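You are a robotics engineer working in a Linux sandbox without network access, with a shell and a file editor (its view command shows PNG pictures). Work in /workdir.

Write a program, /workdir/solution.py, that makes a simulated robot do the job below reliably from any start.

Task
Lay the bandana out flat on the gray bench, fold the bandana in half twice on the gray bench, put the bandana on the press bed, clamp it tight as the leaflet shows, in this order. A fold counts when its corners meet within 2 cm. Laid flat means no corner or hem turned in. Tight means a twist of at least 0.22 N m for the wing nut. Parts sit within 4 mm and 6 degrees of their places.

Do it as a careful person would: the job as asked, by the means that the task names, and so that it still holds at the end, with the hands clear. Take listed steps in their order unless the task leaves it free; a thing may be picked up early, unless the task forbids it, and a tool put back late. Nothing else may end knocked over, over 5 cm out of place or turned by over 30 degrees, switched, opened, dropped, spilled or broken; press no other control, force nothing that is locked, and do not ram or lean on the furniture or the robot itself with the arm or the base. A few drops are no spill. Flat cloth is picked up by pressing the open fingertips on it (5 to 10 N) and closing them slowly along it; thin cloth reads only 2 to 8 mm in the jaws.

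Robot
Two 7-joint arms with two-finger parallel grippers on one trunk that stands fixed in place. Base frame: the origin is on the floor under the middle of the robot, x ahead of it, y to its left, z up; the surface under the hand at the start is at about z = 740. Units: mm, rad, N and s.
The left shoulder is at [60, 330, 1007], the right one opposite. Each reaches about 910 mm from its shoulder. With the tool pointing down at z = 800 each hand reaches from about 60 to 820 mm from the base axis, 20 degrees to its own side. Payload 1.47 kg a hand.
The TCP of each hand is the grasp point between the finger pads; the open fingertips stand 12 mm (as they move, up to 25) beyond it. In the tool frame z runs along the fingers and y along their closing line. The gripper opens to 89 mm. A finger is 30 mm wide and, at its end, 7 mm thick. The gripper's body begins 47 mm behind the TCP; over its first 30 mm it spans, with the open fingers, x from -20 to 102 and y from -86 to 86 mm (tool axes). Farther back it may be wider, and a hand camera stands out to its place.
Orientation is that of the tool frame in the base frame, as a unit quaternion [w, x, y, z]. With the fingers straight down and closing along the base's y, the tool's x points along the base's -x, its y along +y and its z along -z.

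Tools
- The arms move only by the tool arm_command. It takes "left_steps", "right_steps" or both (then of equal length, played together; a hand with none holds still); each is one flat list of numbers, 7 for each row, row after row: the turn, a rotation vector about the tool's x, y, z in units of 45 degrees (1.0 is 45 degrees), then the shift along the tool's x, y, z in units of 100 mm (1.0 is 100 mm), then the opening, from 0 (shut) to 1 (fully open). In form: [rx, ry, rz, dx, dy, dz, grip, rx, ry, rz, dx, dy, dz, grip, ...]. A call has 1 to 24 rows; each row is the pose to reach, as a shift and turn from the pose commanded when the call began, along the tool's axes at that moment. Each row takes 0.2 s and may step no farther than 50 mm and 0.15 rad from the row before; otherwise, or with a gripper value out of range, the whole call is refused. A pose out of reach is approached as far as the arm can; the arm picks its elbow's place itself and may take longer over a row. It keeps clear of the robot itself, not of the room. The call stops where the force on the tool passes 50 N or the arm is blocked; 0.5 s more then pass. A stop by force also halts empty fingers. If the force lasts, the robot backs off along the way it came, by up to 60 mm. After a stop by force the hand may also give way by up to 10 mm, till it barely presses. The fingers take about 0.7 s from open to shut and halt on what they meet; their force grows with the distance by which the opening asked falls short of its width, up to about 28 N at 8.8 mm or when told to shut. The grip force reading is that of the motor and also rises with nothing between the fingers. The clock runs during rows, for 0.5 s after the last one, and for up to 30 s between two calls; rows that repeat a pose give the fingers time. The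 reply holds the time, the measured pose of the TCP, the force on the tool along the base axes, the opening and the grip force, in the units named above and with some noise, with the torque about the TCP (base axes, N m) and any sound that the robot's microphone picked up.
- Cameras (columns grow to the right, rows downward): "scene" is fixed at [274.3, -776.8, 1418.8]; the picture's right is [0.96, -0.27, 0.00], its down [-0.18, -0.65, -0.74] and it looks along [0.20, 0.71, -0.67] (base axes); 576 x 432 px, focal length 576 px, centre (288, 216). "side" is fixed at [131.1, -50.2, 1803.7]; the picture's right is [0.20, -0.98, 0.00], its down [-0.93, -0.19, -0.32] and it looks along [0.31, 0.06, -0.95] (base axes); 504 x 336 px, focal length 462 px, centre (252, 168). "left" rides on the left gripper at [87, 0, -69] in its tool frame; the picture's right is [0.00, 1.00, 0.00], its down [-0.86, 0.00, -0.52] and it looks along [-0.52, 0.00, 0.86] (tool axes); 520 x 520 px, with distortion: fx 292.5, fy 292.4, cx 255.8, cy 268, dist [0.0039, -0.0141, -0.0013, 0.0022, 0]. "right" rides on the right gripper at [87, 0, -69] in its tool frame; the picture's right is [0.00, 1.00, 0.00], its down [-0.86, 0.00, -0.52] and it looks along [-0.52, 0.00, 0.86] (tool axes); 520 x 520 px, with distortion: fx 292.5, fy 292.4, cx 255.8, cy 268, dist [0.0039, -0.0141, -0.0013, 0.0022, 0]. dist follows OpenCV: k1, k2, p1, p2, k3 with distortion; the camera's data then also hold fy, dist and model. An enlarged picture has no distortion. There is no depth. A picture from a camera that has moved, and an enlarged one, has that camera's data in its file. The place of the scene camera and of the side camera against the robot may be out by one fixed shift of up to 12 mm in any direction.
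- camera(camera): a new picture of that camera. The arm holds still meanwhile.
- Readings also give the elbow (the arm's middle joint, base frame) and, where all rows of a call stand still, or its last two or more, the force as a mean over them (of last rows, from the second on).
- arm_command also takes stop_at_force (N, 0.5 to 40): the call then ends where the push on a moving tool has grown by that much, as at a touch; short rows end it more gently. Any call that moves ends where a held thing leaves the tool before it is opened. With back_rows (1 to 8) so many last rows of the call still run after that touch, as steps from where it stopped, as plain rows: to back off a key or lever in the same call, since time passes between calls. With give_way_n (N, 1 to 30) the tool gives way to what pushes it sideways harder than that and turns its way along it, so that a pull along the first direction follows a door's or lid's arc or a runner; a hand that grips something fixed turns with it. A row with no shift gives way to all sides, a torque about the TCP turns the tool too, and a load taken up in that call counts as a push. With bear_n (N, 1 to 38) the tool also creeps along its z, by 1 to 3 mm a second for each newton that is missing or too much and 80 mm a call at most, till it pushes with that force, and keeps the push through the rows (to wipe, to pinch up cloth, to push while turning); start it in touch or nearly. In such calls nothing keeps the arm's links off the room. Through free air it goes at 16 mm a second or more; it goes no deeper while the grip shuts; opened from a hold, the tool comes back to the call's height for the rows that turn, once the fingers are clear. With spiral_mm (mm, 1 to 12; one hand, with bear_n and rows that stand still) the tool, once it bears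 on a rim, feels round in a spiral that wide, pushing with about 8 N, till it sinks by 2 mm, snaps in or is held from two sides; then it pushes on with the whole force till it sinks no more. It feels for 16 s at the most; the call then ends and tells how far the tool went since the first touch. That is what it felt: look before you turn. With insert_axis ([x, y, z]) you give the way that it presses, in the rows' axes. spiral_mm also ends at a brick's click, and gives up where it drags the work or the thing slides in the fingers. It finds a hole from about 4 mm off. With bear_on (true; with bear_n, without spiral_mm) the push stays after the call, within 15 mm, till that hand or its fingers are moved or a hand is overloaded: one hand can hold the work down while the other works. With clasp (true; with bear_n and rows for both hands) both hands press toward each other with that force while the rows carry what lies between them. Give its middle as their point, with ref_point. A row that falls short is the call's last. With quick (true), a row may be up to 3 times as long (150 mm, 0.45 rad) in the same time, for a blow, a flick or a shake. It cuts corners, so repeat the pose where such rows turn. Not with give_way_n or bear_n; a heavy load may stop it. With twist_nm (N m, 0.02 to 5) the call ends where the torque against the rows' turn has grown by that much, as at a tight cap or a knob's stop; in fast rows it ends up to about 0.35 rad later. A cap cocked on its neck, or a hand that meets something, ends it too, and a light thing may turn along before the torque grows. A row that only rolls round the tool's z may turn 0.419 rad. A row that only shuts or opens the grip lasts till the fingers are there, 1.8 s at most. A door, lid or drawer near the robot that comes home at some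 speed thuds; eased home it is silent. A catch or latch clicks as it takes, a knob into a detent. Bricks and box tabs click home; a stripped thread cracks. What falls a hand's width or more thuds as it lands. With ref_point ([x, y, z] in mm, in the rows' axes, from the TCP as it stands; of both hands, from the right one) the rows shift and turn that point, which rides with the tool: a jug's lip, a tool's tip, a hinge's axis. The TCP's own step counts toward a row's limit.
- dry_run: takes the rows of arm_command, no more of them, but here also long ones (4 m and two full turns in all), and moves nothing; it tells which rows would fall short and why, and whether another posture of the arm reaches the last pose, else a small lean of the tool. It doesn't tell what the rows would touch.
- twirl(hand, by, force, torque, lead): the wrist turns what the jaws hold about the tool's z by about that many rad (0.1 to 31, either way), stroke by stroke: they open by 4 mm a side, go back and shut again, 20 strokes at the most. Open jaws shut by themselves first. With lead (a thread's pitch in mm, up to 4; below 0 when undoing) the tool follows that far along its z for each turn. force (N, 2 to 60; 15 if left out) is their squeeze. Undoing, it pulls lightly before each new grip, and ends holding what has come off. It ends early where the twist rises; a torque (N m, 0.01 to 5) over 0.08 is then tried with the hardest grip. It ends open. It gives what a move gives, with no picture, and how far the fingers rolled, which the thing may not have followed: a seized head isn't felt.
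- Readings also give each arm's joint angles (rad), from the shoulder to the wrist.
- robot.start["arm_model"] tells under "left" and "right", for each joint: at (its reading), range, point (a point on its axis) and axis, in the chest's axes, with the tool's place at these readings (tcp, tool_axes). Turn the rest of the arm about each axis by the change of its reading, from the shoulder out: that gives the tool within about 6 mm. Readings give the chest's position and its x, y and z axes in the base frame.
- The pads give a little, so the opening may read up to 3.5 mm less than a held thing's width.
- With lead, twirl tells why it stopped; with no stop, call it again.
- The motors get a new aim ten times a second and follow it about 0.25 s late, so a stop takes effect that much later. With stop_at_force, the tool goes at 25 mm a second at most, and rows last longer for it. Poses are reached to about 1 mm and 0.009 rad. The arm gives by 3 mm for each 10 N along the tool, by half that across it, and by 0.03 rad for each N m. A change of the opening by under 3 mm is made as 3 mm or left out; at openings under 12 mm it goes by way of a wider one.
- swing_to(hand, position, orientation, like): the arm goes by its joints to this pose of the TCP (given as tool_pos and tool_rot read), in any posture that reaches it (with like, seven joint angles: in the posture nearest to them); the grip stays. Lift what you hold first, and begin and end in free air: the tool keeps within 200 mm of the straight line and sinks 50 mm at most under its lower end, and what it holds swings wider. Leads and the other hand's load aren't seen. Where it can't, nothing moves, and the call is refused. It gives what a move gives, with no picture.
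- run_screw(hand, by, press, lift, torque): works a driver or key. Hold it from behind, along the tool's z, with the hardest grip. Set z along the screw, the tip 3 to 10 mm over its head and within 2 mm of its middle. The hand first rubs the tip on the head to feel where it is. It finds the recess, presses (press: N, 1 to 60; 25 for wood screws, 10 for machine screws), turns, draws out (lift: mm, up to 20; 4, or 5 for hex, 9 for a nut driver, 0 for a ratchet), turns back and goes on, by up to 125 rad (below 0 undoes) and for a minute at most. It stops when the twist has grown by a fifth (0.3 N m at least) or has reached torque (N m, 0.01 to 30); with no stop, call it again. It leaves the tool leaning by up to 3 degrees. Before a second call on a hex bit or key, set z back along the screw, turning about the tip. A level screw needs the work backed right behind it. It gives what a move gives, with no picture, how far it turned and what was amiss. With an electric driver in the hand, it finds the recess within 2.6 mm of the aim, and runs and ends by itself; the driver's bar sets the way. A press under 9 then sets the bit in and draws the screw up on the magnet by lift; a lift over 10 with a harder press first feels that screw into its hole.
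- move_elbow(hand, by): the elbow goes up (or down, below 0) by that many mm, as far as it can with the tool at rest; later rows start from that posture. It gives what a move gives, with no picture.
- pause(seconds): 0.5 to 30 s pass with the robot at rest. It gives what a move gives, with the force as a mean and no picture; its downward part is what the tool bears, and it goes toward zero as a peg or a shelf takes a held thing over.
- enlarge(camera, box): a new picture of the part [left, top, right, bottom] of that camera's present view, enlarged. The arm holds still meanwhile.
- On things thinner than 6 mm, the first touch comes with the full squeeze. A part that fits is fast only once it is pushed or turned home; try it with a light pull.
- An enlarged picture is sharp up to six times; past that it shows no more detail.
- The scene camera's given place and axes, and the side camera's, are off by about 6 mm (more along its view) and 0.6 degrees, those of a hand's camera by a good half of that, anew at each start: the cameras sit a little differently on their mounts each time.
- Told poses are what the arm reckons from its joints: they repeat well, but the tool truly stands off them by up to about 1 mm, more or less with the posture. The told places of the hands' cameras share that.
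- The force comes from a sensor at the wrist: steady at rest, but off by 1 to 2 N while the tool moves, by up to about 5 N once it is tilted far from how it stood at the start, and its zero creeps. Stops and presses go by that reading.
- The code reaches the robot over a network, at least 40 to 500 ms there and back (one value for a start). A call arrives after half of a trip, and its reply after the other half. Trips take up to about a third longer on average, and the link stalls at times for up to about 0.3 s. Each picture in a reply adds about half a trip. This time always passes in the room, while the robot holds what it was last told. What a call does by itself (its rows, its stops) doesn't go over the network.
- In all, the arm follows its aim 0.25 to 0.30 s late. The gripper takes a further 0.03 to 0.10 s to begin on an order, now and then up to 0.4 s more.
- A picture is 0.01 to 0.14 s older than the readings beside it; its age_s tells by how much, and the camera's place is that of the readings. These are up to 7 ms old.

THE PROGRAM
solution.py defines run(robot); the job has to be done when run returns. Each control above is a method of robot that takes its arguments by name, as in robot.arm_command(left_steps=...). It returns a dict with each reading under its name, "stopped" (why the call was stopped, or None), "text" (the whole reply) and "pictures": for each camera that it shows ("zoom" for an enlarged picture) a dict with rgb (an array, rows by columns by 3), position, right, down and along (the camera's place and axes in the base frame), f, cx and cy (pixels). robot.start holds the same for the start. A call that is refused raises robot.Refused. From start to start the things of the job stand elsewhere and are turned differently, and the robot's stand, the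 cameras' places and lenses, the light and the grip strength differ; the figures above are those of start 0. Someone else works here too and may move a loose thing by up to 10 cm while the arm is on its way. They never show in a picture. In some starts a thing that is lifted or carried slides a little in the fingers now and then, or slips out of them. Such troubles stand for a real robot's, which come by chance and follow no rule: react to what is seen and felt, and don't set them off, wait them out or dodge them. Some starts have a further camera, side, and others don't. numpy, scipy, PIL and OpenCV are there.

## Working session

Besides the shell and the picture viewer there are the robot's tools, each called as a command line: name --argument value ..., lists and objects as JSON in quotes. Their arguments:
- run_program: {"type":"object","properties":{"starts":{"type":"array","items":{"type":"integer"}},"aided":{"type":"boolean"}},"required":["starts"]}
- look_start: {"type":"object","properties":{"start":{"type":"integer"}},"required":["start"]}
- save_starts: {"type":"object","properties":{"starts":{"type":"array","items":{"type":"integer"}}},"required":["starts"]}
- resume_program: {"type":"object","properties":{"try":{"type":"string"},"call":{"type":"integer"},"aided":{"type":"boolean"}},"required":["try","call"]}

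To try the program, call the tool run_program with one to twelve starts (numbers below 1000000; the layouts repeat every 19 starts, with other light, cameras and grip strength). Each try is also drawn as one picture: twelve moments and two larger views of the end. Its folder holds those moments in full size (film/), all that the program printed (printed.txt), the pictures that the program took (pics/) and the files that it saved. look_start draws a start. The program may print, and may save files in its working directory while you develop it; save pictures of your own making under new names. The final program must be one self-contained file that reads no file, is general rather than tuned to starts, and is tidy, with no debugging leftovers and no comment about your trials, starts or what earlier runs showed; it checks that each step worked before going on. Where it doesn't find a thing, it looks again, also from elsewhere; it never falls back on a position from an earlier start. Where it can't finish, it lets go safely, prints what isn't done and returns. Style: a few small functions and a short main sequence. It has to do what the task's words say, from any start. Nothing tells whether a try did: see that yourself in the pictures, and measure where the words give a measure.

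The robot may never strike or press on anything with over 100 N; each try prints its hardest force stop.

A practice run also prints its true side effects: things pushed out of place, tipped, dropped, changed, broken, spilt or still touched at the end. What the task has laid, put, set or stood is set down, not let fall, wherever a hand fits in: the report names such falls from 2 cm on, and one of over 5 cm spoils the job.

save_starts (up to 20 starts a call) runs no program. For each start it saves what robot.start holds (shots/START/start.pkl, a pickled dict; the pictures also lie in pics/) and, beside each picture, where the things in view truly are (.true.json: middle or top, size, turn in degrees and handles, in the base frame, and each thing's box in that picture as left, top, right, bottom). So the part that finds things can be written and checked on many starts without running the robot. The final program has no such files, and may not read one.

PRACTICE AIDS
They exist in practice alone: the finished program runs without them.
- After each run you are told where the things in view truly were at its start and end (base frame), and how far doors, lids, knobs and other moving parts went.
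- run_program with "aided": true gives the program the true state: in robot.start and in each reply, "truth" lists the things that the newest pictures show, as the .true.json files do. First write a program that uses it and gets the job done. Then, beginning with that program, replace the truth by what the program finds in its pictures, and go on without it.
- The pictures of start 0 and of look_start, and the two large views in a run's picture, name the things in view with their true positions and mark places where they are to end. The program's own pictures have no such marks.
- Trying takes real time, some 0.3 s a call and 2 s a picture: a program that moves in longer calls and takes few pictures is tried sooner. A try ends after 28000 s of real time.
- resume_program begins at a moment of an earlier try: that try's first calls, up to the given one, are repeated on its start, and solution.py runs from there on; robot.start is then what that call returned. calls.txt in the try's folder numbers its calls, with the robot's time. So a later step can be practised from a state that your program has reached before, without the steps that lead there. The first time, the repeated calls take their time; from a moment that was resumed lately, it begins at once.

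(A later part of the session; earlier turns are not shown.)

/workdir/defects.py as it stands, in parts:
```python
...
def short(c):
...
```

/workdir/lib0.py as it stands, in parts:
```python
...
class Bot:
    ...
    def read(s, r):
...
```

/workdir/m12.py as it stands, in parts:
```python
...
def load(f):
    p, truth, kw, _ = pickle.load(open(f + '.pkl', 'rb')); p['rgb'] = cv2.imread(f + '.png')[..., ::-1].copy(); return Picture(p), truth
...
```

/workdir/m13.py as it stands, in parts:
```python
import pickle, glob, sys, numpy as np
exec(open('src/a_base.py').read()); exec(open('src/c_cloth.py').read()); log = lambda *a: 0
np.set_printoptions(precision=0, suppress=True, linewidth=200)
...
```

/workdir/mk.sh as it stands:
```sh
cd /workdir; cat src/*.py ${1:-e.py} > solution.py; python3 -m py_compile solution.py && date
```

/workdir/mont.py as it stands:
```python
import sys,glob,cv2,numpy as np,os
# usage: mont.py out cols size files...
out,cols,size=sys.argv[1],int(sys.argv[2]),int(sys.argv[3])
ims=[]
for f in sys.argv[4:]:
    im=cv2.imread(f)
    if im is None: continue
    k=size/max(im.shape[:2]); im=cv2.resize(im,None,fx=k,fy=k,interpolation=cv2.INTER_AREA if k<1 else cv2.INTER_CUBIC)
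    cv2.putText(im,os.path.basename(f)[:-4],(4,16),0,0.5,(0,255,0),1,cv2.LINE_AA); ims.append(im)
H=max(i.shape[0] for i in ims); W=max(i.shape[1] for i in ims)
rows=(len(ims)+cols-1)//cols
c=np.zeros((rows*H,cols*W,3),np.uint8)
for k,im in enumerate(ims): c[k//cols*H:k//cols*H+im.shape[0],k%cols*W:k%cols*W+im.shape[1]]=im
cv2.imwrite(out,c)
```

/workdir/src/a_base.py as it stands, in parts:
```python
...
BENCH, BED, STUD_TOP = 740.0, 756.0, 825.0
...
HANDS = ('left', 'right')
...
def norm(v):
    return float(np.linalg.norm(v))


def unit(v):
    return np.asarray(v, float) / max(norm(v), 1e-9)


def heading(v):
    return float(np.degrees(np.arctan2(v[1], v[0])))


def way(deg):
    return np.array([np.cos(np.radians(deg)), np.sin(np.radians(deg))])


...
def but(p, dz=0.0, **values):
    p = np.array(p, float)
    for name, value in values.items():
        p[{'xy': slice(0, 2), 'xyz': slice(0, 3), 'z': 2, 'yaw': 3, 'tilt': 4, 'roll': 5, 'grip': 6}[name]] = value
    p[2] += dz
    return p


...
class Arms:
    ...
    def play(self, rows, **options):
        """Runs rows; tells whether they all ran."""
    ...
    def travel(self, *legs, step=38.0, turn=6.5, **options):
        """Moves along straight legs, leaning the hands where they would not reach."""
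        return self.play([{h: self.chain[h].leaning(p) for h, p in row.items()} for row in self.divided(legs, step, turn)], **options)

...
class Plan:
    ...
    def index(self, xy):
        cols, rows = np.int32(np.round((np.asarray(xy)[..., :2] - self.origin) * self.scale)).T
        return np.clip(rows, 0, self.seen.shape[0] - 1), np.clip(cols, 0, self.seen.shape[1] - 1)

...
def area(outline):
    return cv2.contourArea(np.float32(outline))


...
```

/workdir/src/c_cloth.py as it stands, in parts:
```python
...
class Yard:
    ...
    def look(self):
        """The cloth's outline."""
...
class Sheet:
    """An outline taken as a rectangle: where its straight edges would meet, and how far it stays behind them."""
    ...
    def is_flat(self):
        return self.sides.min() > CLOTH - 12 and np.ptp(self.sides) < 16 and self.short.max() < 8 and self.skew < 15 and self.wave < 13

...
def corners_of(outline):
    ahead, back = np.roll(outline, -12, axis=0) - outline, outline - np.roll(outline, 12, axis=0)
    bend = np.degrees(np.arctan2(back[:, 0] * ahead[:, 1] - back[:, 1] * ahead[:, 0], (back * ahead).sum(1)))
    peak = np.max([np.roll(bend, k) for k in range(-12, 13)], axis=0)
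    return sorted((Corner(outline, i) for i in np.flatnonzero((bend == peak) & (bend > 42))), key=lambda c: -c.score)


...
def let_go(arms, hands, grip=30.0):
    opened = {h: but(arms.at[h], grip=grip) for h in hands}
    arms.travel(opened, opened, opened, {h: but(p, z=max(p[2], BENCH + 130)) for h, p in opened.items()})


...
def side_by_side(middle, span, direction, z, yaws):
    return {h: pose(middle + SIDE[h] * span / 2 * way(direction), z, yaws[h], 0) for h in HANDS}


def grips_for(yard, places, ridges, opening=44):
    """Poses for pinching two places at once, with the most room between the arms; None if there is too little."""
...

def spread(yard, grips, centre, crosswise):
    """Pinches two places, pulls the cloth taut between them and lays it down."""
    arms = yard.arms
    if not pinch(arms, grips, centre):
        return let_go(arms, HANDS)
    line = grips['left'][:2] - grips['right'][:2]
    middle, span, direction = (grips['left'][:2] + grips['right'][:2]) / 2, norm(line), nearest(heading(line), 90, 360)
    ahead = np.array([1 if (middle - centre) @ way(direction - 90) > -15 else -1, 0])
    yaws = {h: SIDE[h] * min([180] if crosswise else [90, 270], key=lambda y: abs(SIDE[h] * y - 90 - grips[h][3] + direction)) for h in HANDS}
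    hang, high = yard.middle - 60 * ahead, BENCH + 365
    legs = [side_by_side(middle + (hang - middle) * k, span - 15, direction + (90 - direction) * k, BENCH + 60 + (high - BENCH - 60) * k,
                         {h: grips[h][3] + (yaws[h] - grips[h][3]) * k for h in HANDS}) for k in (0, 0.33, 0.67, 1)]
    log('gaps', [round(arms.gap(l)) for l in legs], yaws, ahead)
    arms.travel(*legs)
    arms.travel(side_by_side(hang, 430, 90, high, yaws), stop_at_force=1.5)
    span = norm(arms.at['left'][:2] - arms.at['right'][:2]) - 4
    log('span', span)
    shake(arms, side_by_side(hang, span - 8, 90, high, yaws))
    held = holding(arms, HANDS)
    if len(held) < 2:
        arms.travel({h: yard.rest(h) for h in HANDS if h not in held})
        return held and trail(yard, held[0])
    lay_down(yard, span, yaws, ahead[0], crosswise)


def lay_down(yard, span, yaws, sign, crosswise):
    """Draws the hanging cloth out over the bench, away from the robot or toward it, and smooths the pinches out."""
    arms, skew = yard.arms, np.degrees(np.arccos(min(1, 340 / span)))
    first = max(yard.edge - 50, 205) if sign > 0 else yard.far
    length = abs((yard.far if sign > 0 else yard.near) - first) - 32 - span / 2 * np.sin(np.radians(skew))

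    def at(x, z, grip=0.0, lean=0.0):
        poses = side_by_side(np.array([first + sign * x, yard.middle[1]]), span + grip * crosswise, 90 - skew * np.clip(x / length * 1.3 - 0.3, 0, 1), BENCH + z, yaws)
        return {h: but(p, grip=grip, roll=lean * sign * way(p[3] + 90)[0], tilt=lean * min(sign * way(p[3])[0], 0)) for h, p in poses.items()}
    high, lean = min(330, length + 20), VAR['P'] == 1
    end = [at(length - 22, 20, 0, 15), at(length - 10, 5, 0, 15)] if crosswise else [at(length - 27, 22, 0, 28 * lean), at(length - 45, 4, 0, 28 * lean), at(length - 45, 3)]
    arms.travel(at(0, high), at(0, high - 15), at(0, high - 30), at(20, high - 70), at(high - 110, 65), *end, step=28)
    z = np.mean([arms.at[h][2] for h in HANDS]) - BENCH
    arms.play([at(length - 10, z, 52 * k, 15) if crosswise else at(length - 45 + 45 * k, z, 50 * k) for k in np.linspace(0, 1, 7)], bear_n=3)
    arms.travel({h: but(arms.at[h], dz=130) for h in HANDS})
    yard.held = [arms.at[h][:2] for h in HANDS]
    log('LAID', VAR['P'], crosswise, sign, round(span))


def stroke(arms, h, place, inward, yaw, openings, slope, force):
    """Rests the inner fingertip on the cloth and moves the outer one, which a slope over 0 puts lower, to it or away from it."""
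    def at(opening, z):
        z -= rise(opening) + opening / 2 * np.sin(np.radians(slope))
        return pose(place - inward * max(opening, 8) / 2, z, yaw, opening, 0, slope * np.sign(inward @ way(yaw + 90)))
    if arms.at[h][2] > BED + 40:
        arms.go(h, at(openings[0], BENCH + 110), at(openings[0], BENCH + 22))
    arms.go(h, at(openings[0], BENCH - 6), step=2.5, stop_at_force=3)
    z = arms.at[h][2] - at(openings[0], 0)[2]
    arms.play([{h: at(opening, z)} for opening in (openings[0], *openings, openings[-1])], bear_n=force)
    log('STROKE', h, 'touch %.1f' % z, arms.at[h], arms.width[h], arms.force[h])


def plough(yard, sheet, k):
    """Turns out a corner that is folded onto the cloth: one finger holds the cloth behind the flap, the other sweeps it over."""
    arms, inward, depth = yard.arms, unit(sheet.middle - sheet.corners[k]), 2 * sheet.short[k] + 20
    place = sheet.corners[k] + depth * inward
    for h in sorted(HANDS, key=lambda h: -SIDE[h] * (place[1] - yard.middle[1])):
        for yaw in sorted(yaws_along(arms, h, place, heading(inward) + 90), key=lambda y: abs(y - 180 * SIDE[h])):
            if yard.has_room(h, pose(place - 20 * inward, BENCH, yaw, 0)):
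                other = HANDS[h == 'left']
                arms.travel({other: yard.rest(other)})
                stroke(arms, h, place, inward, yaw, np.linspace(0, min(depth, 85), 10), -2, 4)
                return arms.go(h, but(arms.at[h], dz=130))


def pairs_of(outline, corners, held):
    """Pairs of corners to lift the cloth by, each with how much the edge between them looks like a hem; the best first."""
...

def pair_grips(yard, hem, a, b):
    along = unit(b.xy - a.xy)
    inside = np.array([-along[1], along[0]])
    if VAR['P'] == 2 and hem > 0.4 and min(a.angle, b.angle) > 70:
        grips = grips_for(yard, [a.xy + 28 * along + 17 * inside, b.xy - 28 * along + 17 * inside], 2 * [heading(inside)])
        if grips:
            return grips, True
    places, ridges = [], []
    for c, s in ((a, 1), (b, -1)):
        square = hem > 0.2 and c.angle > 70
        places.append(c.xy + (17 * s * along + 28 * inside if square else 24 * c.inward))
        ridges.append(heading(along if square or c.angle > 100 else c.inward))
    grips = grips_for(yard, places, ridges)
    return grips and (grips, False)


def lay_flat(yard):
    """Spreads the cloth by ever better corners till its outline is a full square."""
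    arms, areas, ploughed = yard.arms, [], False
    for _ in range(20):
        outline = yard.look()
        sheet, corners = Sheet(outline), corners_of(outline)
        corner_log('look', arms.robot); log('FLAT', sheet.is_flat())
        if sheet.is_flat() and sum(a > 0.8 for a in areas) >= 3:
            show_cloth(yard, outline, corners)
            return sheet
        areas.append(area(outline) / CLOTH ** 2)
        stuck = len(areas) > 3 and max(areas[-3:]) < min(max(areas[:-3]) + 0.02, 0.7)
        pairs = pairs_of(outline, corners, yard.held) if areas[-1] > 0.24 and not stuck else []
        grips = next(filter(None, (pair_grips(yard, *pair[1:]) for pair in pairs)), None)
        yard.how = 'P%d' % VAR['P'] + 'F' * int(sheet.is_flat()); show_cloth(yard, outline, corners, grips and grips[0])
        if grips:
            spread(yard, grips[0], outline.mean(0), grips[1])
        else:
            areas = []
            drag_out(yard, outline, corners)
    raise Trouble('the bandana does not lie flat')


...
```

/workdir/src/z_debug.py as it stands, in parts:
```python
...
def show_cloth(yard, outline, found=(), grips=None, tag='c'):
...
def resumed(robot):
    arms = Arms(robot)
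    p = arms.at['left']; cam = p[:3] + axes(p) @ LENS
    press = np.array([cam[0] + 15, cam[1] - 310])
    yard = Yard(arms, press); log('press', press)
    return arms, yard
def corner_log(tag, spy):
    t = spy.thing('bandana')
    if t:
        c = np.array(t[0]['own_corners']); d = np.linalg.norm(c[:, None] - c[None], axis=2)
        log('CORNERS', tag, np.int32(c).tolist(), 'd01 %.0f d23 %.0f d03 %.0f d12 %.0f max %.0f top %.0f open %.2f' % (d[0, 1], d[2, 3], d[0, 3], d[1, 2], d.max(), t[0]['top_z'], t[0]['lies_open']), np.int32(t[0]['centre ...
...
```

View /workdir/v/a.png

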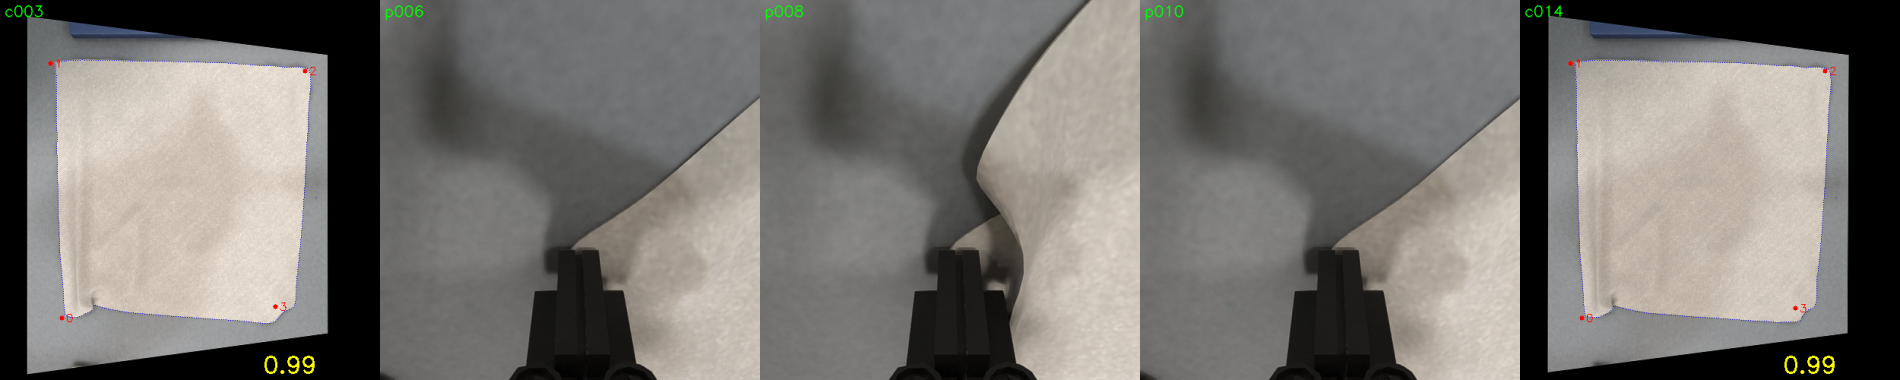

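```bash
cd /workdir && cat > t3.py <<'E'
import glob,pickle,numpy as np
src=''.join(open('src/'+f).read() for f in ('a_base.py','c_cloth.py'))
log=lambda *a:None
exec(src)
np.set_printoptions(precision=0,suppress=True,linewidth=200)
def fit(tips,size):
    z=tips@[1,1j]; model=size/2**.5*1j**np.arange(4); fits=[]
    for k in range(4):
        keep=np.arange(4)!=k; a,b=model-model[keep].mean(),z-z[keep].mean()
        turn=np.vdot(a[keep],b[keep]); lack=a*turn/abs(turn)-b
        fits.append((abs(lack[keep]).sum(),lack))
    lack=min(fits,key=lambda f:f[0])[1]
    return np.c_[lack.real,lack.imag]
rows=[]
for f in sorted(glob.glob('runs/03[5-7]_*/c*.pkl')):
    o,t=pickle.load(open(f,'rb'))
    if area(o)<0.85*330**2 or not t: continue
    s=Sheet(o); tips=np.array([o[np.linalg.norm(o-c,axis=1).argmin()] for c in s.corners])
    c=np.array(t[0]['own_corners'])[:,:2]; c=np.array([c[np.linalg.norm(c-p,axis=1).argmin()] for p in tips])
    e=np.linalg.norm(fit(tips,333),axis=1); et=np.linalg.norm(fit(c,333),axis=1)
    rows.append((et.max(),e.max(),e.argmax()==et.argmax(),s.is_flat(),f[5:],e,et))
rows.sort(key=lambda r:r[0])
for r in rows[::3]: print('%.0f %.0f'%r[:2],*r[2:])
print([ (int(r[0]),int(r[1])) for r in rows if r[3]])
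E
python3 t3.py | cut -c1-600
```

```text
4 7 True True 035_start31/c095.pkl [7. 2. 2. 1.] [4. 2. 0. 2.]
5 12 False False 037_start33/c131.pkl [ 8. 12.  3.  5.] [5. 4. 2. 2.]
6 6 True True 035_start21/c086.pkl [2. 6. 1. 1.] [3. 6. 1. 3.]
6 7 False True 035_start31/c123.pkl [1. 7. 1. 1.] [2. 2. 6. 3.]
7 10 True True 036_start34/c084.pkl [ 6. 10.  3.  4.] [3. 7. 1. 3.]
8 8 True True 037_start39/c114.pkl [4. 8. 2. 3.] [0. 8. 0. 1.]
9 8 True True 037_start38/c110.pkl [8. 3. 1. 2.] [9. 2. 1. 2.]
9 17 False False 036_start33/c067.pkl [ 4. 17.  6.  7.] [2. 3. 1. 9.]
10 10 True True 037_start38/c084.pkl [10.  2.  2.  0.] [10.  2.  1.  1.]
11 10 True True 035_start20/c095.pkl [10.  3.  4.  3.] [11.  2.  3.  1.]
12 18 True False 036_start50/c058.pkl [ 4.  3.  7. 18.] [ 2.  2.  3. 12.]
13 18 True False 036_start33/c052.pkl [ 2.  4.  6. 18.] [ 1.  3.  2. 13.]
14 14 True False 035_start21/c073.pkl [14.  2.  1.  2.] [14.  2.  1.  2.]
16 15 True True 036_start38/c044.pkl [ 1.  3.  2. 15.] [ 3.  4.  2. 16.]
18 17 True False 036_start40/c074.pkl [ 4. 17.  3.  2.] [ 1. 18.  1.  1.]
20 19 True False 036_start40/c095.pkl [ 4.  2.  7. 19.] [ 4.  3.  4. 20.]
22 32 False False 037_start46/c126.pkl [ 9.  1.  9. 32.] [22.  6.  6. 12.]
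25 27 True False 035_start27/c112.pkl [27. 13.  7.  6.] [25.  8.  5.  4.]
26 21 True False 036_start32/c054.pkl [ 4.  9. 12. 21.] [ 1.  6.  6. 26.]
27 19 True False 036_start39/c074.pkl [ 5.  8. 19.  6.] [ 5.  7. 27.  5.]
29 28 False False 037_start50/c150.pkl [13.  8. 21. 28.] [15.  5. 29. 20.]
30 18 True False 036_start46/c060.pkl [ 3.  4.  6. 18.] [ 1.  4.  5. 30.]
30 20 True False 036_start50/c095.pkl [11. 20.  6.  9.] [ 9. 30. 12.  8.]
31 26 True False 037_start37/c147.pkl [ 7.  6.  6. 26.] [ 4.  4.  4. 31.]
33 24 True False 037_start35/c170.pkl [ 3.  3.  2. 24.] [ 3.  2.  3. 33.]
34 37 False False 036_start37/c071.pkl [11. 37.  7. 15.] [ 9. 12.  4. 34.]
35 25 True False 035_start31/c110.pkl [ 2. 25.  2.  4.] [ 3. 35.  3.  4.]
37 26 True False 037_start35/c143.pkl [ 5.  4.  2. 26.] [ 4.  2.  2. 37.]
41 36 True False 037_start50/c137.pkl [ 6.  3. 36.  6.] [ 7.  3. 41.  9.]
45 51 True False 037_start40/c151.pkl [ 9. 51. 14. 19.] [10. 45.  6. 15.]
47 40 True False 037_start35/c114.pkl [12.  3. 10. 40.] [ 9.  6.  9. 47.]
51 41 False False 036_start40/c061.pkl [15. 41. 13.  6.] [ 5. 13. 51. 14.]
54 37 False False 035_start30/c145.pkl [37.  9. 18. 19.] [21. 10. 54. 12.]
58 46 False False 036_start39/c115.pkl [25. 46. 15. 11.] [28. 14. 58. 35.]
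59 35 True False 037_start32/c130.pkl [35. 27. 15. 17.] [59. 29. 27.  9.]
61 65 True False 035_start23/c093.pkl [65. 22. 14.  8.] [61. 40. 29. 12.]
63 46 True False 037_start32/c114.pkl [ 5.  2.  5. 46.] [ 4.  2.  3. 63.]
67 41 True False 037_start50/c084.pkl [ 1.  5. 41.  5.] [ 1.  3. 67.  3.]
69 39 True False 035_start19/c109.pkl [ 2.  3.  2. 39.] [ 2.  0.  2. 69.]
73 41 True False 036_start46/c081.pkl [18.  7. 41. 22.] [34. 11. 73. 41.]
80 46 True False 035_start19/c161.pkl [ 4.  9. 46.  5.] [ 3.  5. 80.  5.]
85 58 True False 037_start34/c115.pkl [ 3. 23. 20. 58.] [ 4. 12.  9. 85.]
95 71 True False 036_start39/c088.pkl [13. 13. 25. 71.] [21. 27. 46. 95.]
[(3, 6), (4, 6), (5, 7), (5, 7), (5, 7), (6, 6), (6, 5), (6, 8), (6, 7), (7, 9), (7, 10), (7, 15), (7, 9), (7, 8), (7, 7), (8, 9), (8, 7), (9, 11), (9, 10), (9, 13), (10, 8), (10, 9), (10, 9), (11, 10), (12, 10), (12, 10), (12, 16), (13, 17), (16, 14), (20, 14)]
```

```bash
cd /workdir && cp src/c_cloth.py src_c_cloth_037.py && python3 - <<'E'
p='src/c_cloth.py'; s=open(p).read()
def rep(a,b):
    global s
    assert s.count(a)==1,(a,s.count(a)); s=s.replace(a,b)
# drop the crosswise variant
rep("def spread(yard, grips, centre, crosswise):","def spread(yard, grips, centre, over=False):")
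rep("min([180] if crosswise else [90, 270], key","min([90, 270], key")
rep("ahead = np.array([1 if (middle - centre) @ way(direction - 90) > -15 else -1, 0])","ahead = np.array([1 if ((middle - centre) @ way(direction - 90) > -15) != over else -1, 0])")
rep("lay_down(yard, span, yaws, ahead[0], crosswise)","lay_down(yard, span, yaws, ahead[0], over)")
a=s.index("def lay_down("); b=s.index("def stroke(")
s=s[:a]+'''def lay_down(yard, span, yaws, sign, over):
    """Draws the hanging cloth out over the bench, away from the robot or toward it, and smooths the pinches out."""
    arms, skew = yard.arms, np.degrees(np.arccos(min(1, 340 / span)))
    first = max(yard.edge - 50, 205) if sign > 0 else yard.far
    length = abs((yard.far if sign > 0 else yard.near) - first) - 32 - span / 2 * np.sin(np.radians(skew)) - 30 * over

    def at(x, z, grip=0.0, lean=0.0):
        poses = side_by_side(np.array([first + sign * x, yard.middle[1]]), span, 90 - skew * np.clip(x / length * 1.3 - 0.3, 0, 1), BENCH + z, yaws)
        return {h: but(p, grip=grip, roll=lean * sign * way(p[3] + 90)[0]) for h, p in poses.items()}
    high = min(330, length + 20) - 50 * over
    arms.travel(at(0, high), at(0, high - 15), at(0, high - 30), at(20, high - 70), at(high - 110, 65), at(length - 27, 22, 0, 28), at(length - 45, 4, 0, 28), at(length - 45, 3), step=28)
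    if over:
        let_go(arms, HANDS)
    else:
        z = np.mean([arms.at[h][2] for h in HANDS]) - BENCH
        arms.play([at(length - 45 + 45 * k, z, 50 * k) for k in np.linspace(0, 1, 7)], bear_n=3)
        arms.travel({h: but(arms.at[h], dz=130) for h in HANDS})
    yard.held = [arms.at[h][:2] for h in HANDS]
    log('LAID', over, sign, round(span))


'''+s[b:]
a=s.index("def pair_grips("); b=s.index("def lay_flat(")
s=s[:a]+'''def pair_grips(yard, hem, a, b, margin=28):
    along = unit(b.xy - a.xy)
    inside = np.array([-along[1], along[0]])
    places, ridges = [], []
    for c, s in ((a, 1), (b, -1)):
        square = hem > 0.2 and c.angle > 70
        places.append(c.xy + (17 * s * along + margin * inside if square else 24 * c.inward))
        ridges.append(heading(along if square or c.angle > 100 else c.inward))
    return grips_for(yard, places, ridges)


'''+s[b:]
rep("grips and grips[0])\n        if grips:\n            spread(yard, grips[0], outline.mean(0), grips[1])","grips)\n        if grips:\n            spread(yard, grips, outline.mean(0))")
rep("stroke(arms, h, place, inward, yaw, np.linspace(0, min(depth, 85), 10), -2, 4)","stroke(arms, h, place, inward, yaw, np.linspace(0, min(depth + 5, 85), 12), -0.5, 4)")
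rep("2 * sheet.short[k] + 20","2 * sheet.short[k] + 22")
open(p,'w').write(s)
E
cat > e.py <<'E'
CAP = 1200; VAR = {'P': 1}
def see(yard):
    o = yard.look(); sheet = Sheet(o); corner_log('look', yard.arms.robot); show_cloth(yard, o, corners_of(o)); return sheet
def job(robot):
    arms, yard = resumed(robot)
    sheet = see(yard)
    k = np.argmax(sheet.short); a, b = sheet.corners[k - 2], sheet.corners[k - 1]
    if abs((a - b)[0]) < 200: a, b = sheet.corners[k - 3], sheet.corners[k - 2]
    along = unit(b - a); inside = np.array([-along[1], along[0]])
    grips = grips_for(yard, [a + 19 * along + 100 * inside, b - 19 * along + 100 * inside], 2 * [heading(along)])
    spread(yard, grips, sheet.middle, True)
    sheet = see(yard)
    k = max(range(4), key=lambda k: sheet.short[k] * (min(norm(sheet.corners[k] - p) for p in yard.held) > 120))
    plough(yard, sheet, k)
    sheet = see(yard)
    pairs = pairs_of(sheet.outline, corners_of(sheet.outline), yard.held)
    spread(yard, next(filter(None, (pair_grips(yard, *pair[1:]) for pair in pairs))), sheet.middle)
    sheet = see(yard)
E
./mk.sh
```

```text
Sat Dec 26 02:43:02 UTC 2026
```

resume_program --try "037_start35" --call 114 --aided true

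```text
start 35: the program ran to its end; ended at 385 s after 37 calls; force stops 0; side effects: none; picture: runs/039_start35/film.png
truly, at the start (base frame, mm): bandana middle [492.0, 99.0, 761.0], its own corners [[387.0, 153.0, 741.0], [484.0, 126.0, 741.0], [546.0, -11.0, 745.0], [455.0, 127.0, 765.0]], 19% lying open; gray bench top [618.0, 90.0, 740.0], turned -90.0 degrees; press bed top [433.0, -235.0, 756.0], turned -90.0 degrees; diamond resist plate middle [445.0, 413.0, 770.0], turned -85.0 degrees; pressure puck middle [326.0, 342.0, 757.0], turned -85.0 degrees; clamp bar middle [433.0, 547.0, 762.0], turned -85.0 degrees; stop collar middle [354.0, 475.0, 757.0], turned -85.0 degrees; steel washer middle [535.0, 361.0, 757.0], turned -85.0 degrees; stop collar middle [524.0, 490.0, 757.0], turned -85.0 degrees; steel washer middle [595.0, 366.0, 757.0], turned -85.0 degrees; wing nut middle [253.0, 373.0, 750.0], turned 104.0 degrees; wing nut middle [696.0, 446.0, 748.0], turned 151.0 degrees; press parts board middle [442.0, 448.0, 750.0], turned -85.0 degrees; shibori press middle [433.0, -235.0, 782.0], turned -90.0 degrees; press leaflet middle [737.0, -10.0, 873.0], turned -92.0 degrees
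truly, at the end (base frame, mm): bandana middle [418.0, 78.0, 742.0], its own corners [[248.0, 241.0, 741.0], [582.0, 245.0, 743.0], [581.0, -89.0, 741.0], [256.0, -82.0, 755.0]], 99% lying open; gray bench top [618.0, 90.0, 740.0], turned -90.0 degrees; press bed top [433.0, -235.0, 756.0], turned -90.0 degrees; diamond resist plate middle [445.0, 413.0, 770.0], turned -85.0 degrees; pressure puck middle [326.0, 342.0, 757.0], turned -85.0 degrees; clamp bar middle [433.0, 547.0, 762.0], turned -85.0 degrees; stop collar middle [354.0, 475.0, 757.0], turned -85.0 degrees; steel washer middle [535.0, 361.0, 757.0], turned -85.0 degrees; stop collar middle [524.0, 490.0, 757.0], turned -85.0 degrees; steel washer middle [595.0, 366.0, 757.0], turned -85.0 degrees; wing nut middle [253.0, 373.0, 750.0], turned 104.0 degrees; wing nut middle [696.0, 446.0, 748.0], turned 151.0 degrees; shibori press middle [433.0, -235.0, 782.0], turned -90.0 degrees; press leaflet middle [738.0, -10.0, 873.0], turned -92.0 degrees
```

```bash
cd /workdir; d=$(ls -d runs/* | tail -1); grep -v -E "^[0-9]+ " $d/log.txt | cut -c1-170; python3 mont.py v/a.png 4 450 $d/c0*.png
```

```text
press [ 448.  -233.6]
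free 214.0343167655297 240 640.0343167655296 [ 448.  -233.6]
SHEET box 341 336 area 0.986 short [ 0.  4.  4. 20.] sides [329. 335. 339. 301.] skew 14 wave 7
CORNERS look [[264, 244, 741], [249, -90, 741], [583, -80, 741], [545, 229, 741]] d01 334 d23 311 d03 281 d12 334 max 455 top 757 open 0.96 [412  78 742]
PINCH 0 [(44, 1.9, [-0.0, 0.0]), (44, 1.9, [-0.0, -0.0])]
gaps [100, 100, 100, 100] {'left': 90, 'right': -270} [1 0]
span 301.5380778923022
LAID True 1 302
SHEET box 349 226 area 0.676 short [ 1. 19.  3.  5.] sides [335. 206. 345. 226.] skew 21 wave 3
CORNERS look [[371, 264, 741], [497, 260, 742], [444, -65, 742], [359, -51, 755]] d01 126 d23 87 d03 316 d12 329 max 340 top 773 open 0.65 [480  90 743]
STROKE right touch 740.9 [ 359.6  -47.6  736.3 -218.3   -0.1    0.4   64.5] 64.8 [-0.5  0.2  4.5]
SHEET box 348 227 area 0.679 short [1. 2. 3. 5.] sides [334. 205. 345. 227.] skew 19 wave 4
CORNERS look [[364, 258, 741], [491, 253, 742], [439, -71, 742], [336, -70, 755]] d01 127 d23 104 d03 329 d12 328 max 359 top 773 open 0.65 [473  83 743]
PINCH 0 [(44, 1.9, [-0.0, 0.0]), (44, 1.9, [0.0, -0.0])]
gaps [174, 174, 174, 174] {'left': 270, 'right': -270} [-1  0]
span 303.7666905075973
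LAID False -1 304
SHEET box 341 339 area 1.023 short [3. 3. 3. 5.] sides [334. 332. 339. 336.] skew 2 wave 6
CORNERS look [[248, 241, 741], [582, 245, 743], [581, -89, 741], [256, -82, 755]] d01 334 d23 325 d03 323 d12 334 max 469 top 755 open 0.99 [418  78 742]
```

View /workdir/v/a.png

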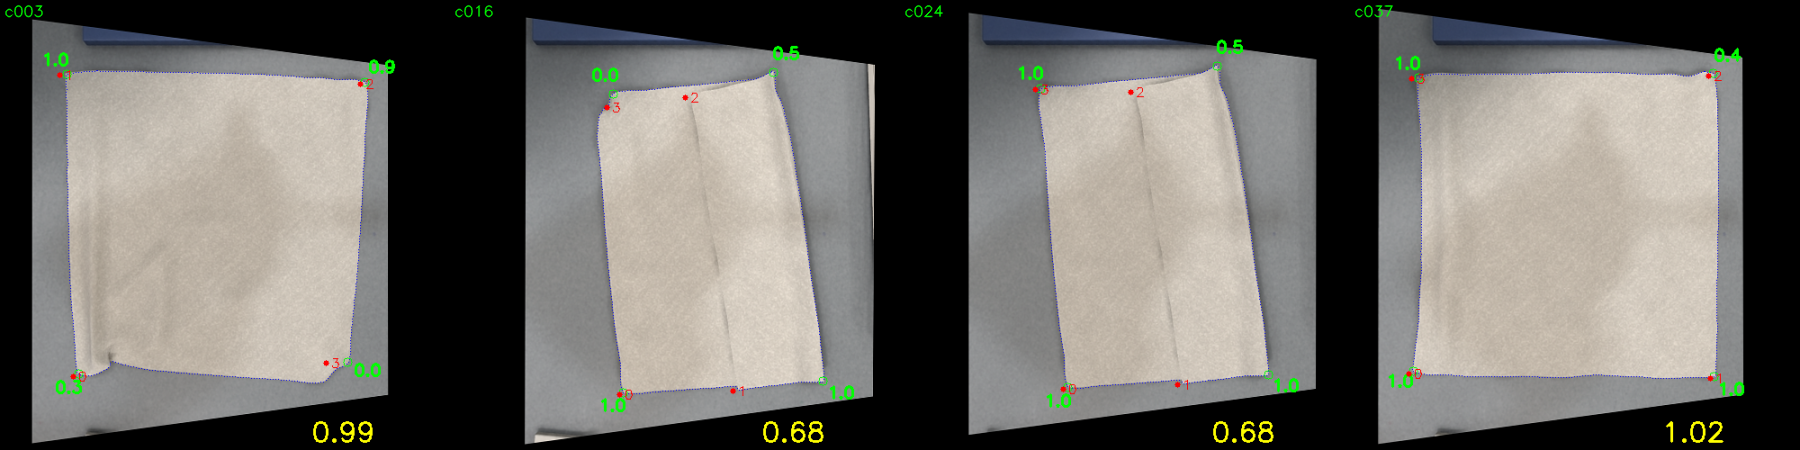

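```bash
cd /workdir; cat > t4.py <<'E'
import glob,pickle,numpy as np,re,ast
src=''.join(open('src/'+f).read() for f in ('a_base.py','c_cloth.py'))
log=lambda *a:None
exec(src)
np.set_printoptions(precision=0,suppress=True,linewidth=200)
r1=[];r2=[]
for d in sorted(glob.glob('runs/03[4-7]_*')):
    L=open(d+'/log.txt').read().split('\n'); pic=None; flat=None
    for l in L:
        m=re.match(r'(\d+) pic',l)
        if m: pic=int(m.group(1))
        if l.startswith(('CORNERS look','CORNERS fold1','CORNERS fold2')):
            try: o,t=pickle.load(open(f'{d}/c{pic:03d}.pkl','rb'))
            except Exception as e: continue
            s=Sheet(o); c=np.array(t[0]['own_corners']); D=np.linalg.norm(c[:,None]-c[None],axis=2)
            if 'look' in l: flat=s; continue
            size=flat.sides.mean()
            if 'fold1' in l: half=s; r1.append((sorted([D[0,1],D[1,2],D[2,3],D[0,3]])[1],d[5:],'size %.0f'%size,'L %+.0f W %+.0f'%(s.length-size,s.width-size/2),s.sides,s.short,'skew %.0f wave %.0f'%(s.skew,s.wave),'area %.3f'%(area(o)/area(flat.outline))))
            else: r2.append((D.max(),d[5:],'size %.0f half %.0f'%(size,half.length),'L %+.0f W %+.0f'%(s.length-size/2,s.width-size/2),s.sides,s.short,'skew %.0f wave %.0f'%(s.skew,s.wave),'area %.3f'%(area(o)/area(flat.outline))))
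for r in (r1,r2):
    for x in sorted(r,key=lambda x:x[0]): print('%.0f'%x[0],*x[1:])
    print()
E
python3 t4.py; for s in 38 39; do sed -n '/CORNERS fold2/,$p' runs/037_start$s/log.txt | grep -v -E "^(  |Trace|Syst)" | cut -c1-170; done
```

```text
3 035_start22 size 337 L +7 W +4 [339. 172. 341. 170.] [0. 1. 3. 4.] skew 3 wave 2 area 0.506
4 035_start19 size 331 L +5 W +5 [336. 167. 332. 170.] [3. 2. 2. 4.] skew 0 wave 3 area 0.511
5 034_start1 size 332 L +7 W +6 [336. 171. 339. 171.] [4. 4. 3. 0.] skew 4 wave 2 area 0.516
5 034_start0 size 329 L +7 W +6 [329. 168. 336. 170.] [4. 1. 6. 3.] skew 3 wave 7 area 0.510
5 035_start21 size 338 L +5 W +3 [342. 171. 339. 170.] [ 5.  2.  3. 12.] skew 5 wave 2 area 0.510
5 035_start25 size 335 L +6 W +5 [337. 167. 340. 170.] [2. 1. 1. 2.] skew 0 wave 4 area 0.506
5 035_start27 size 331 L +12 W +7 [339. 167. 338. 170.] [ 2. 14.  5.  1.] skew 6 wave 4 area 0.513
6 035_start24 size 328 L +8 W +4 [336. 161. 330. 169.] [2. 2. 1. 3.] skew 8 wave 2 area 0.507
6 037_start43 size 331 L +7 W +3 [337. 166. 334. 162.] [9. 2. 3. 3.] skew 3 wave 4 area 0.505
7 035_start23 size 334 L +6 W +4 [335. 167. 340. 169.] [1. 2. 4. 5.] skew 1 wave 2 area 0.514
7 035_start31 size 337 L +9 W +5 [342. 172. 342. 170.] [3. 0. 6. 3.] skew 5 wave 4 area 0.509
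7 037_start38 size 336 L +6 W +6 [343. 173. 340. 171.] [3. 2. 3. 1.] skew 4 wave 3 area 0.516
7 036_start34 size 328 L +10 W +6 [332. 168. 337. 166.] [1. 1. 3. 2.] skew 1 wave 3 area 0.516
8 036_start43 size 326 L +9 W +6 [336. 163. 325. 164.] [1. 4. 1. 1.] skew 2 wave 5 area 0.512
8 035_start28 size 334 L +5 W +3 [340. 168. 331. 167.] [6. 2. 1. 1.] skew 2 wave 2 area 0.505
9 037_start39 size 335 L +6 W +3 [336. 168. 340. 171.] [1. 0. 6. 1.] skew 5 wave 1 area 0.510
9 037_start36 size 334 L +12 W +6 [341. 169. 340. 171.] [2. 1. 2. 3.] skew 6 wave 4 area 0.514
9 035_start26 size 331 L +7 W +4 [337. 166. 331. 166.] [1. 3. 0. 1.] skew 4 wave 3 area 0.512
9 034_start4 size 339 L +9 W +3 [342. 171. 343. 170.] [1. 1. 3. 4.] skew 9 wave 4 area 0.505
9 035_start20 size 331 L +12 W +7 [342. 170. 334. 162.] [5. 2. 2. 2.] skew 5 wave 5 area 0.518
11 036_start33 size 329 L +10 W +7 [334. 166. 337. 169.] [1. 1. 7. 5.] skew 3 wave 2 area 0.514
15 036_start36 size 334 L +13 W +5 [342. 170. 341. 169.] [5. 1. 3. 9.] skew 5 wave 2 area 0.516
15 036_start38 size 332 L +15 W +7 [344. 170. 340. 170.] [ 4.  3. 15.  9.] skew 3 wave 3 area 0.520
21 036_start35 size 330 L +10 W +6 [333. 167. 332. 169.] [3. 2. 4. 2.] skew 1 wave 3 area 0.514
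28 034_start11 size 334 L +7 W +4 [338. 167. 339. 167.] [2. 0. 3. 2.] skew 1 wave 4 area 0.510
30 036_start32 size 332 L +5 W +3 [334. 170. 337. 166.] [0. 3. 3. 3.] skew 4 wave 2 area 0.510
101 034_start2 size 334 L +47 W +33 [359. 181. 324. 162.] [ 4. 17.  1.  3.] skew 70 wave 25 area 0.561

8 037_start43 size 331 half 337 L +4 W +2 [166. 160. 166. 169.] [5. 2. 2. 3.] skew 8 wave 3 area 0.248
10 037_start38 size 336 half 343 L +7 W +3 [170. 165. 172. 172.] [4. 0. 3. 2.] skew 10 wave 1 area 0.254
12 035_start27 size 331 half 343 L +10 W +6 [168. 159. 170. 174.] [ 9.  1.  3. 17.] skew 5 wave 7 area 0.251
12 035_start21 size 338 half 343 L +9 W +3 [174. 163. 168. 172.] [ 4.  3.  0. 13.] skew 11 wave 3 area 0.251
13 037_start36 size 334 half 346 L +9 W +4 [168. 166. 172. 172.] [3. 3. 3. 3.] skew 14 wave 2 area 0.256
13 037_start39 size 335 half 341 L +6 W +3 [167. 163. 172. 171.] [1. 1. 3. 2.] skew 6 wave 3 area 0.253
15 036_start36 size 334 half 347 L +9 W +6 [172. 165. 168. 173.] [1. 1. 0. 2.] skew 10 wave 2 area 0.255
17 035_start19 size 331 half 336 L +8 W +6 [160. 171. 178. 168.] [ 3.  1.  5. 10.] skew 3 wave 6 area 0.259
17 035_start20 size 331 half 343 L +12 W +9 [169. 172. 179. 169.] [7. 2. 6. 9.] skew 9 wave 3 area 0.268
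20 036_start43 size 326 half 335 L +19 W +6 [183. 167. 159. 168.] [ 7. 17.  8.  5.] skew 10 wave 6 area 0.264
21 035_start22 size 337 half 343 L +8 W +5 [172. 164. 172. 174.] [3. 0. 1. 3.] skew 3 wave 3 area 0.256
27 036_start32 size 332 half 337 L +5 W +2 [167. 164. 169. 167.] [2. 4. 1. 2.] skew 3 wave 2 area 0.252
31 035_start31 size 337 half 345 L +16 W +11 [162. 169. 191. 181.] [ 3.  2.  4. 19.] skew 3 wave 6 area 0.270
33 035_start25 size 335 half 341 L +16 W +8 [161. 171. 189. 176.] [ 3.  0.  3. 17.] skew 6 wave 5 area 0.264
34 034_start1 size 332 half 339 L +11 W +2 [170. 156. 171. 169.] [9. 1. 7. 4.] skew 6 wave 5 area 0.250
35 035_start28 size 334 half 339 L +9 W +5 [177. 164. 165. 175.] [10.  3.  1.  2.] skew 3 wave 7 area 0.259
37 036_start38 size 332 half 346 L +16 W +13 [185. 169. 163. 179.] [13.  5.  2.  2.] skew 5 wave 9 area 0.271
38 036_start35 size 330 half 340 L +17 W +1 [167. 159. 182. 168.] [7. 1. 3. 3.] skew 9 wave 3 area 0.262
43 034_start11 size 334 half 341 L +14 W +5 [168. 159. 187. 175.] [ 3. 19.  0. 25.] skew 26 wave 16 area 0.252
44 035_start26 size 331 half 338 L +5 W +5 [164. 168. 167. 166.] [2. 3. 4. 1.] skew 8 wave 4 area 0.254
47 034_start0 size 329 half 336 L +7 W +7 [164. 158. 172. 172.] [3. 1. 9. 5.] skew 5 wave 5 area 0.256
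55 035_start24 size 328 half 336 L +13 W +6 [160. 166. 180. 168.] [ 3.  4.  1. 20.] skew 8 wave 7 area 0.257
55 035_start23 size 334 half 339 L +6 W +4 [170. 161. 169. 170.] [4. 3. 1. 3.] skew 4 wave 3 area 0.256

CORNERS fold2 [[264, 23, 741], [274, 23, 741], [267, 26, 743], [266, 21, 742]] d01 10 d23 5 d03 3 d12 8 max 10 top 752 open 0.26 [325 -70 742]
142 arm_c 418.1 2679s  l[389.8, 285.7, 985.4] F[0.2, 0.3, 0.5] T0.0 w88.8 q[-0.6 -0.5  2. ] e1278 
143 arm_c 424.0 2697s  r[379.7, -166.4, 780.9] F[0.2, -0.1, -0.7] T0.0 w41.7 q[ 0.   0.  -0.4] e1298 
144 arm_c 426.5 2710s {'stop_at_force': 3} r[380.2, -166.4, 767.2] F[0.4, 0.0, 0.6] T0.02 w41.7 q[ 0.1  0.1 -0.4] e1294 stopped in row 8 (right hand): the force on the to
145 arm_c 435.5 2795s {'bear_n': 5} r[369.5, -150.2, 766.9] F[0.5, 0.0, 5.1] T0.01 w3.1 q[ 0.1  0.1 -0.4] e1294 
STROKE right touch 747.7 [ 367.7 -147.3  742.1 -147.4   -0.    -7.9    0. ] 3.1 [0.5 0.  5.1]
146 arm_c 437.1 2816s  r[367.7, -148.3, 779.1] F[0.3, 0.2, -0.4] T0.0 w2.8 q[ 0.   0.1 -0. ] e1299 
147 pic r
CORNERS bitten [[264, 23, 741], [274, 23, 741], [268, 22, 743], [265, 20, 743]] d01 10 d23 4 d03 4 d12 6 max 10 top 765 open 0.25 [325 -71 743]
BITE 2.8
148 arm_c 441.5 2869s  r[460.4, -413.5, 793.7] F[0.2, -0.2, -0.6] T0.01 w2.8 q[ 0.1 -0.3 -0.6] e1290 
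149 arm_c 443.5 2894s {'stop_at_force': 3} r[459.9, -415.2, 785.8] F[0.1, 0.1, 1.7] T-0.01 w2.8 q[ 0.2 -0.3 -0.6] e1289 stopped in row 6 (right hand): the force on the to

CORNERS fold2 [[272, 123, 741], [280, 123, 741], [273, 124, 752], [272, 121, 742]] d01 8 d23 10 d03 2 d12 13 max 13 top 758 open 0.26 [331  29 743]
159 arm_c 440.0 2676s  l[389.9, 385.7, 984.5] F[-0.4, -0.1, -0.1] T0.0 w88.9 q[-0.6 -0.6  1.7] e1274 
160 arm_c 445.4 2689s  r[384.5, -65.9, 781.1] F[0.7, 0.2, -0.2] T0.02 w41.6 q[ 0.2  0.  -0.2] e1285 
161 arm_c 447.9 2705s {'stop_at_force': 3} r[384.2, -66.4, 767.6] F[0.5, 0.1, 1.0] T0.02 w41.6 q[ 0.2  0.  -0.2] e1281 stopped in row 8 (right hand): the force on the too
162 arm_c 456.5 2783s {'bear_n': 5} r[376.1, -50.5, 766.9] F[0.4, -1.3, 6.3] T0.01 w2.9 q[ 0.2  0.  -0.1] e1281 
STROKE right touch 748.1 [ 374.2  -47.6  742.1 -148.1    0.2   -8.1    0. ] 2.9 [ 0.4 -1.3  6.3]
163 arm_c 458.0 2801s  r[373.7, -48.1, 778.8] F[0.5, 0.3, -0.3] T0.0 w2.9 q[ 0.2 -0.   0.2] e1284 
164 pic r
CORNERS bitten [[271, 123, 741], [279, 123, 741], [274, 120, 750], [271, 120, 742]] d01 8 d23 9 d03 3 d12 11 max 11 top 763 open 0.25 [330  29 744]
BITE 2.9
165 arm_c 462.1 2849s  r[459.8, -314.4, 796.4] F[0.8, 0.2, -0.1] T0.01 w2.9 q[ 0.1 -0.3 -0.3] e1294 
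166 arm_c 464.1 2871s {'stop_at_force': 3} r[460.4, -315.2, 787.4] F[0.5, 0.0, 0.7] T0.01 w3.6 q[ 0.1 -0.3 -0.4] e1291 stopped in row 6 (right hand): the force on the too
```

```bash
cd /workdir && python3 mont.py v/a.png 4 450 $(for s in 36 38 39 43; do ls runs/037_start$s/c*.png | tail -2 | head -1; done) $(for s in 36 38 39 43; do ls runs/037_start$s/c*.png | tail -1; done); grep -h -A1 -E "CORNERS (hang|laid)" runs/037_start38/log.txt | cut -c1-170
```

```text
CORNERS hang [[603, 125, 765], [599, 144, 770], [271, 141, 769], [276, 145, 768]] d01 20 d23 6 d03 328 d12 328 max 332 top 932 open 0.11 [436 142 844]
hands [282.8 140.4 917.4 180.   -0.1 -25.1   0. ] [ 577.1  140.3  916.5 -180.    -0.   -24.9    0. ]
--
CORNERS laid [[607, 13, 743], [602, 14, 747], [270, 17, 741], [274, 11, 741]] d01 6 d23 7 d03 333 d12 332 max 337 top 765 open 0.49 [437 -63 743]
hands [ 283.2 -134.6  747.5  180.1   -0.1  -15.1    0. ] [ 577.  -134.7  749.  -180.     0.1  -15.     0. ]
--
CORNERS hang [[138, 13, 793], [150, 16, 800], [129, 22, 810], [134, 10, 799]] d01 14 d23 17 d03 8 d12 24 max 24 top 949 open 0.07 [173 -70 853]
hands [174.9  -4.  907.6 270.    0.1 -30.    0. ] [ 175.1 -154.8  905.8 -270.    -0.3   29.6    0. ]
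--
CORNERS laid [[268, 22, 741], [278, 23, 741], [270, 26, 743], [270, 21, 742]] d01 10 d23 5 d03 2 d12 9 max 10 top 791 open 0.23 [323 -70 747]
hands [375.3  -4.3 751.3 270.    0.  -35.    0. ] [ 374.8 -154.9  750.1 -270.     0.    35.     0. ]
```

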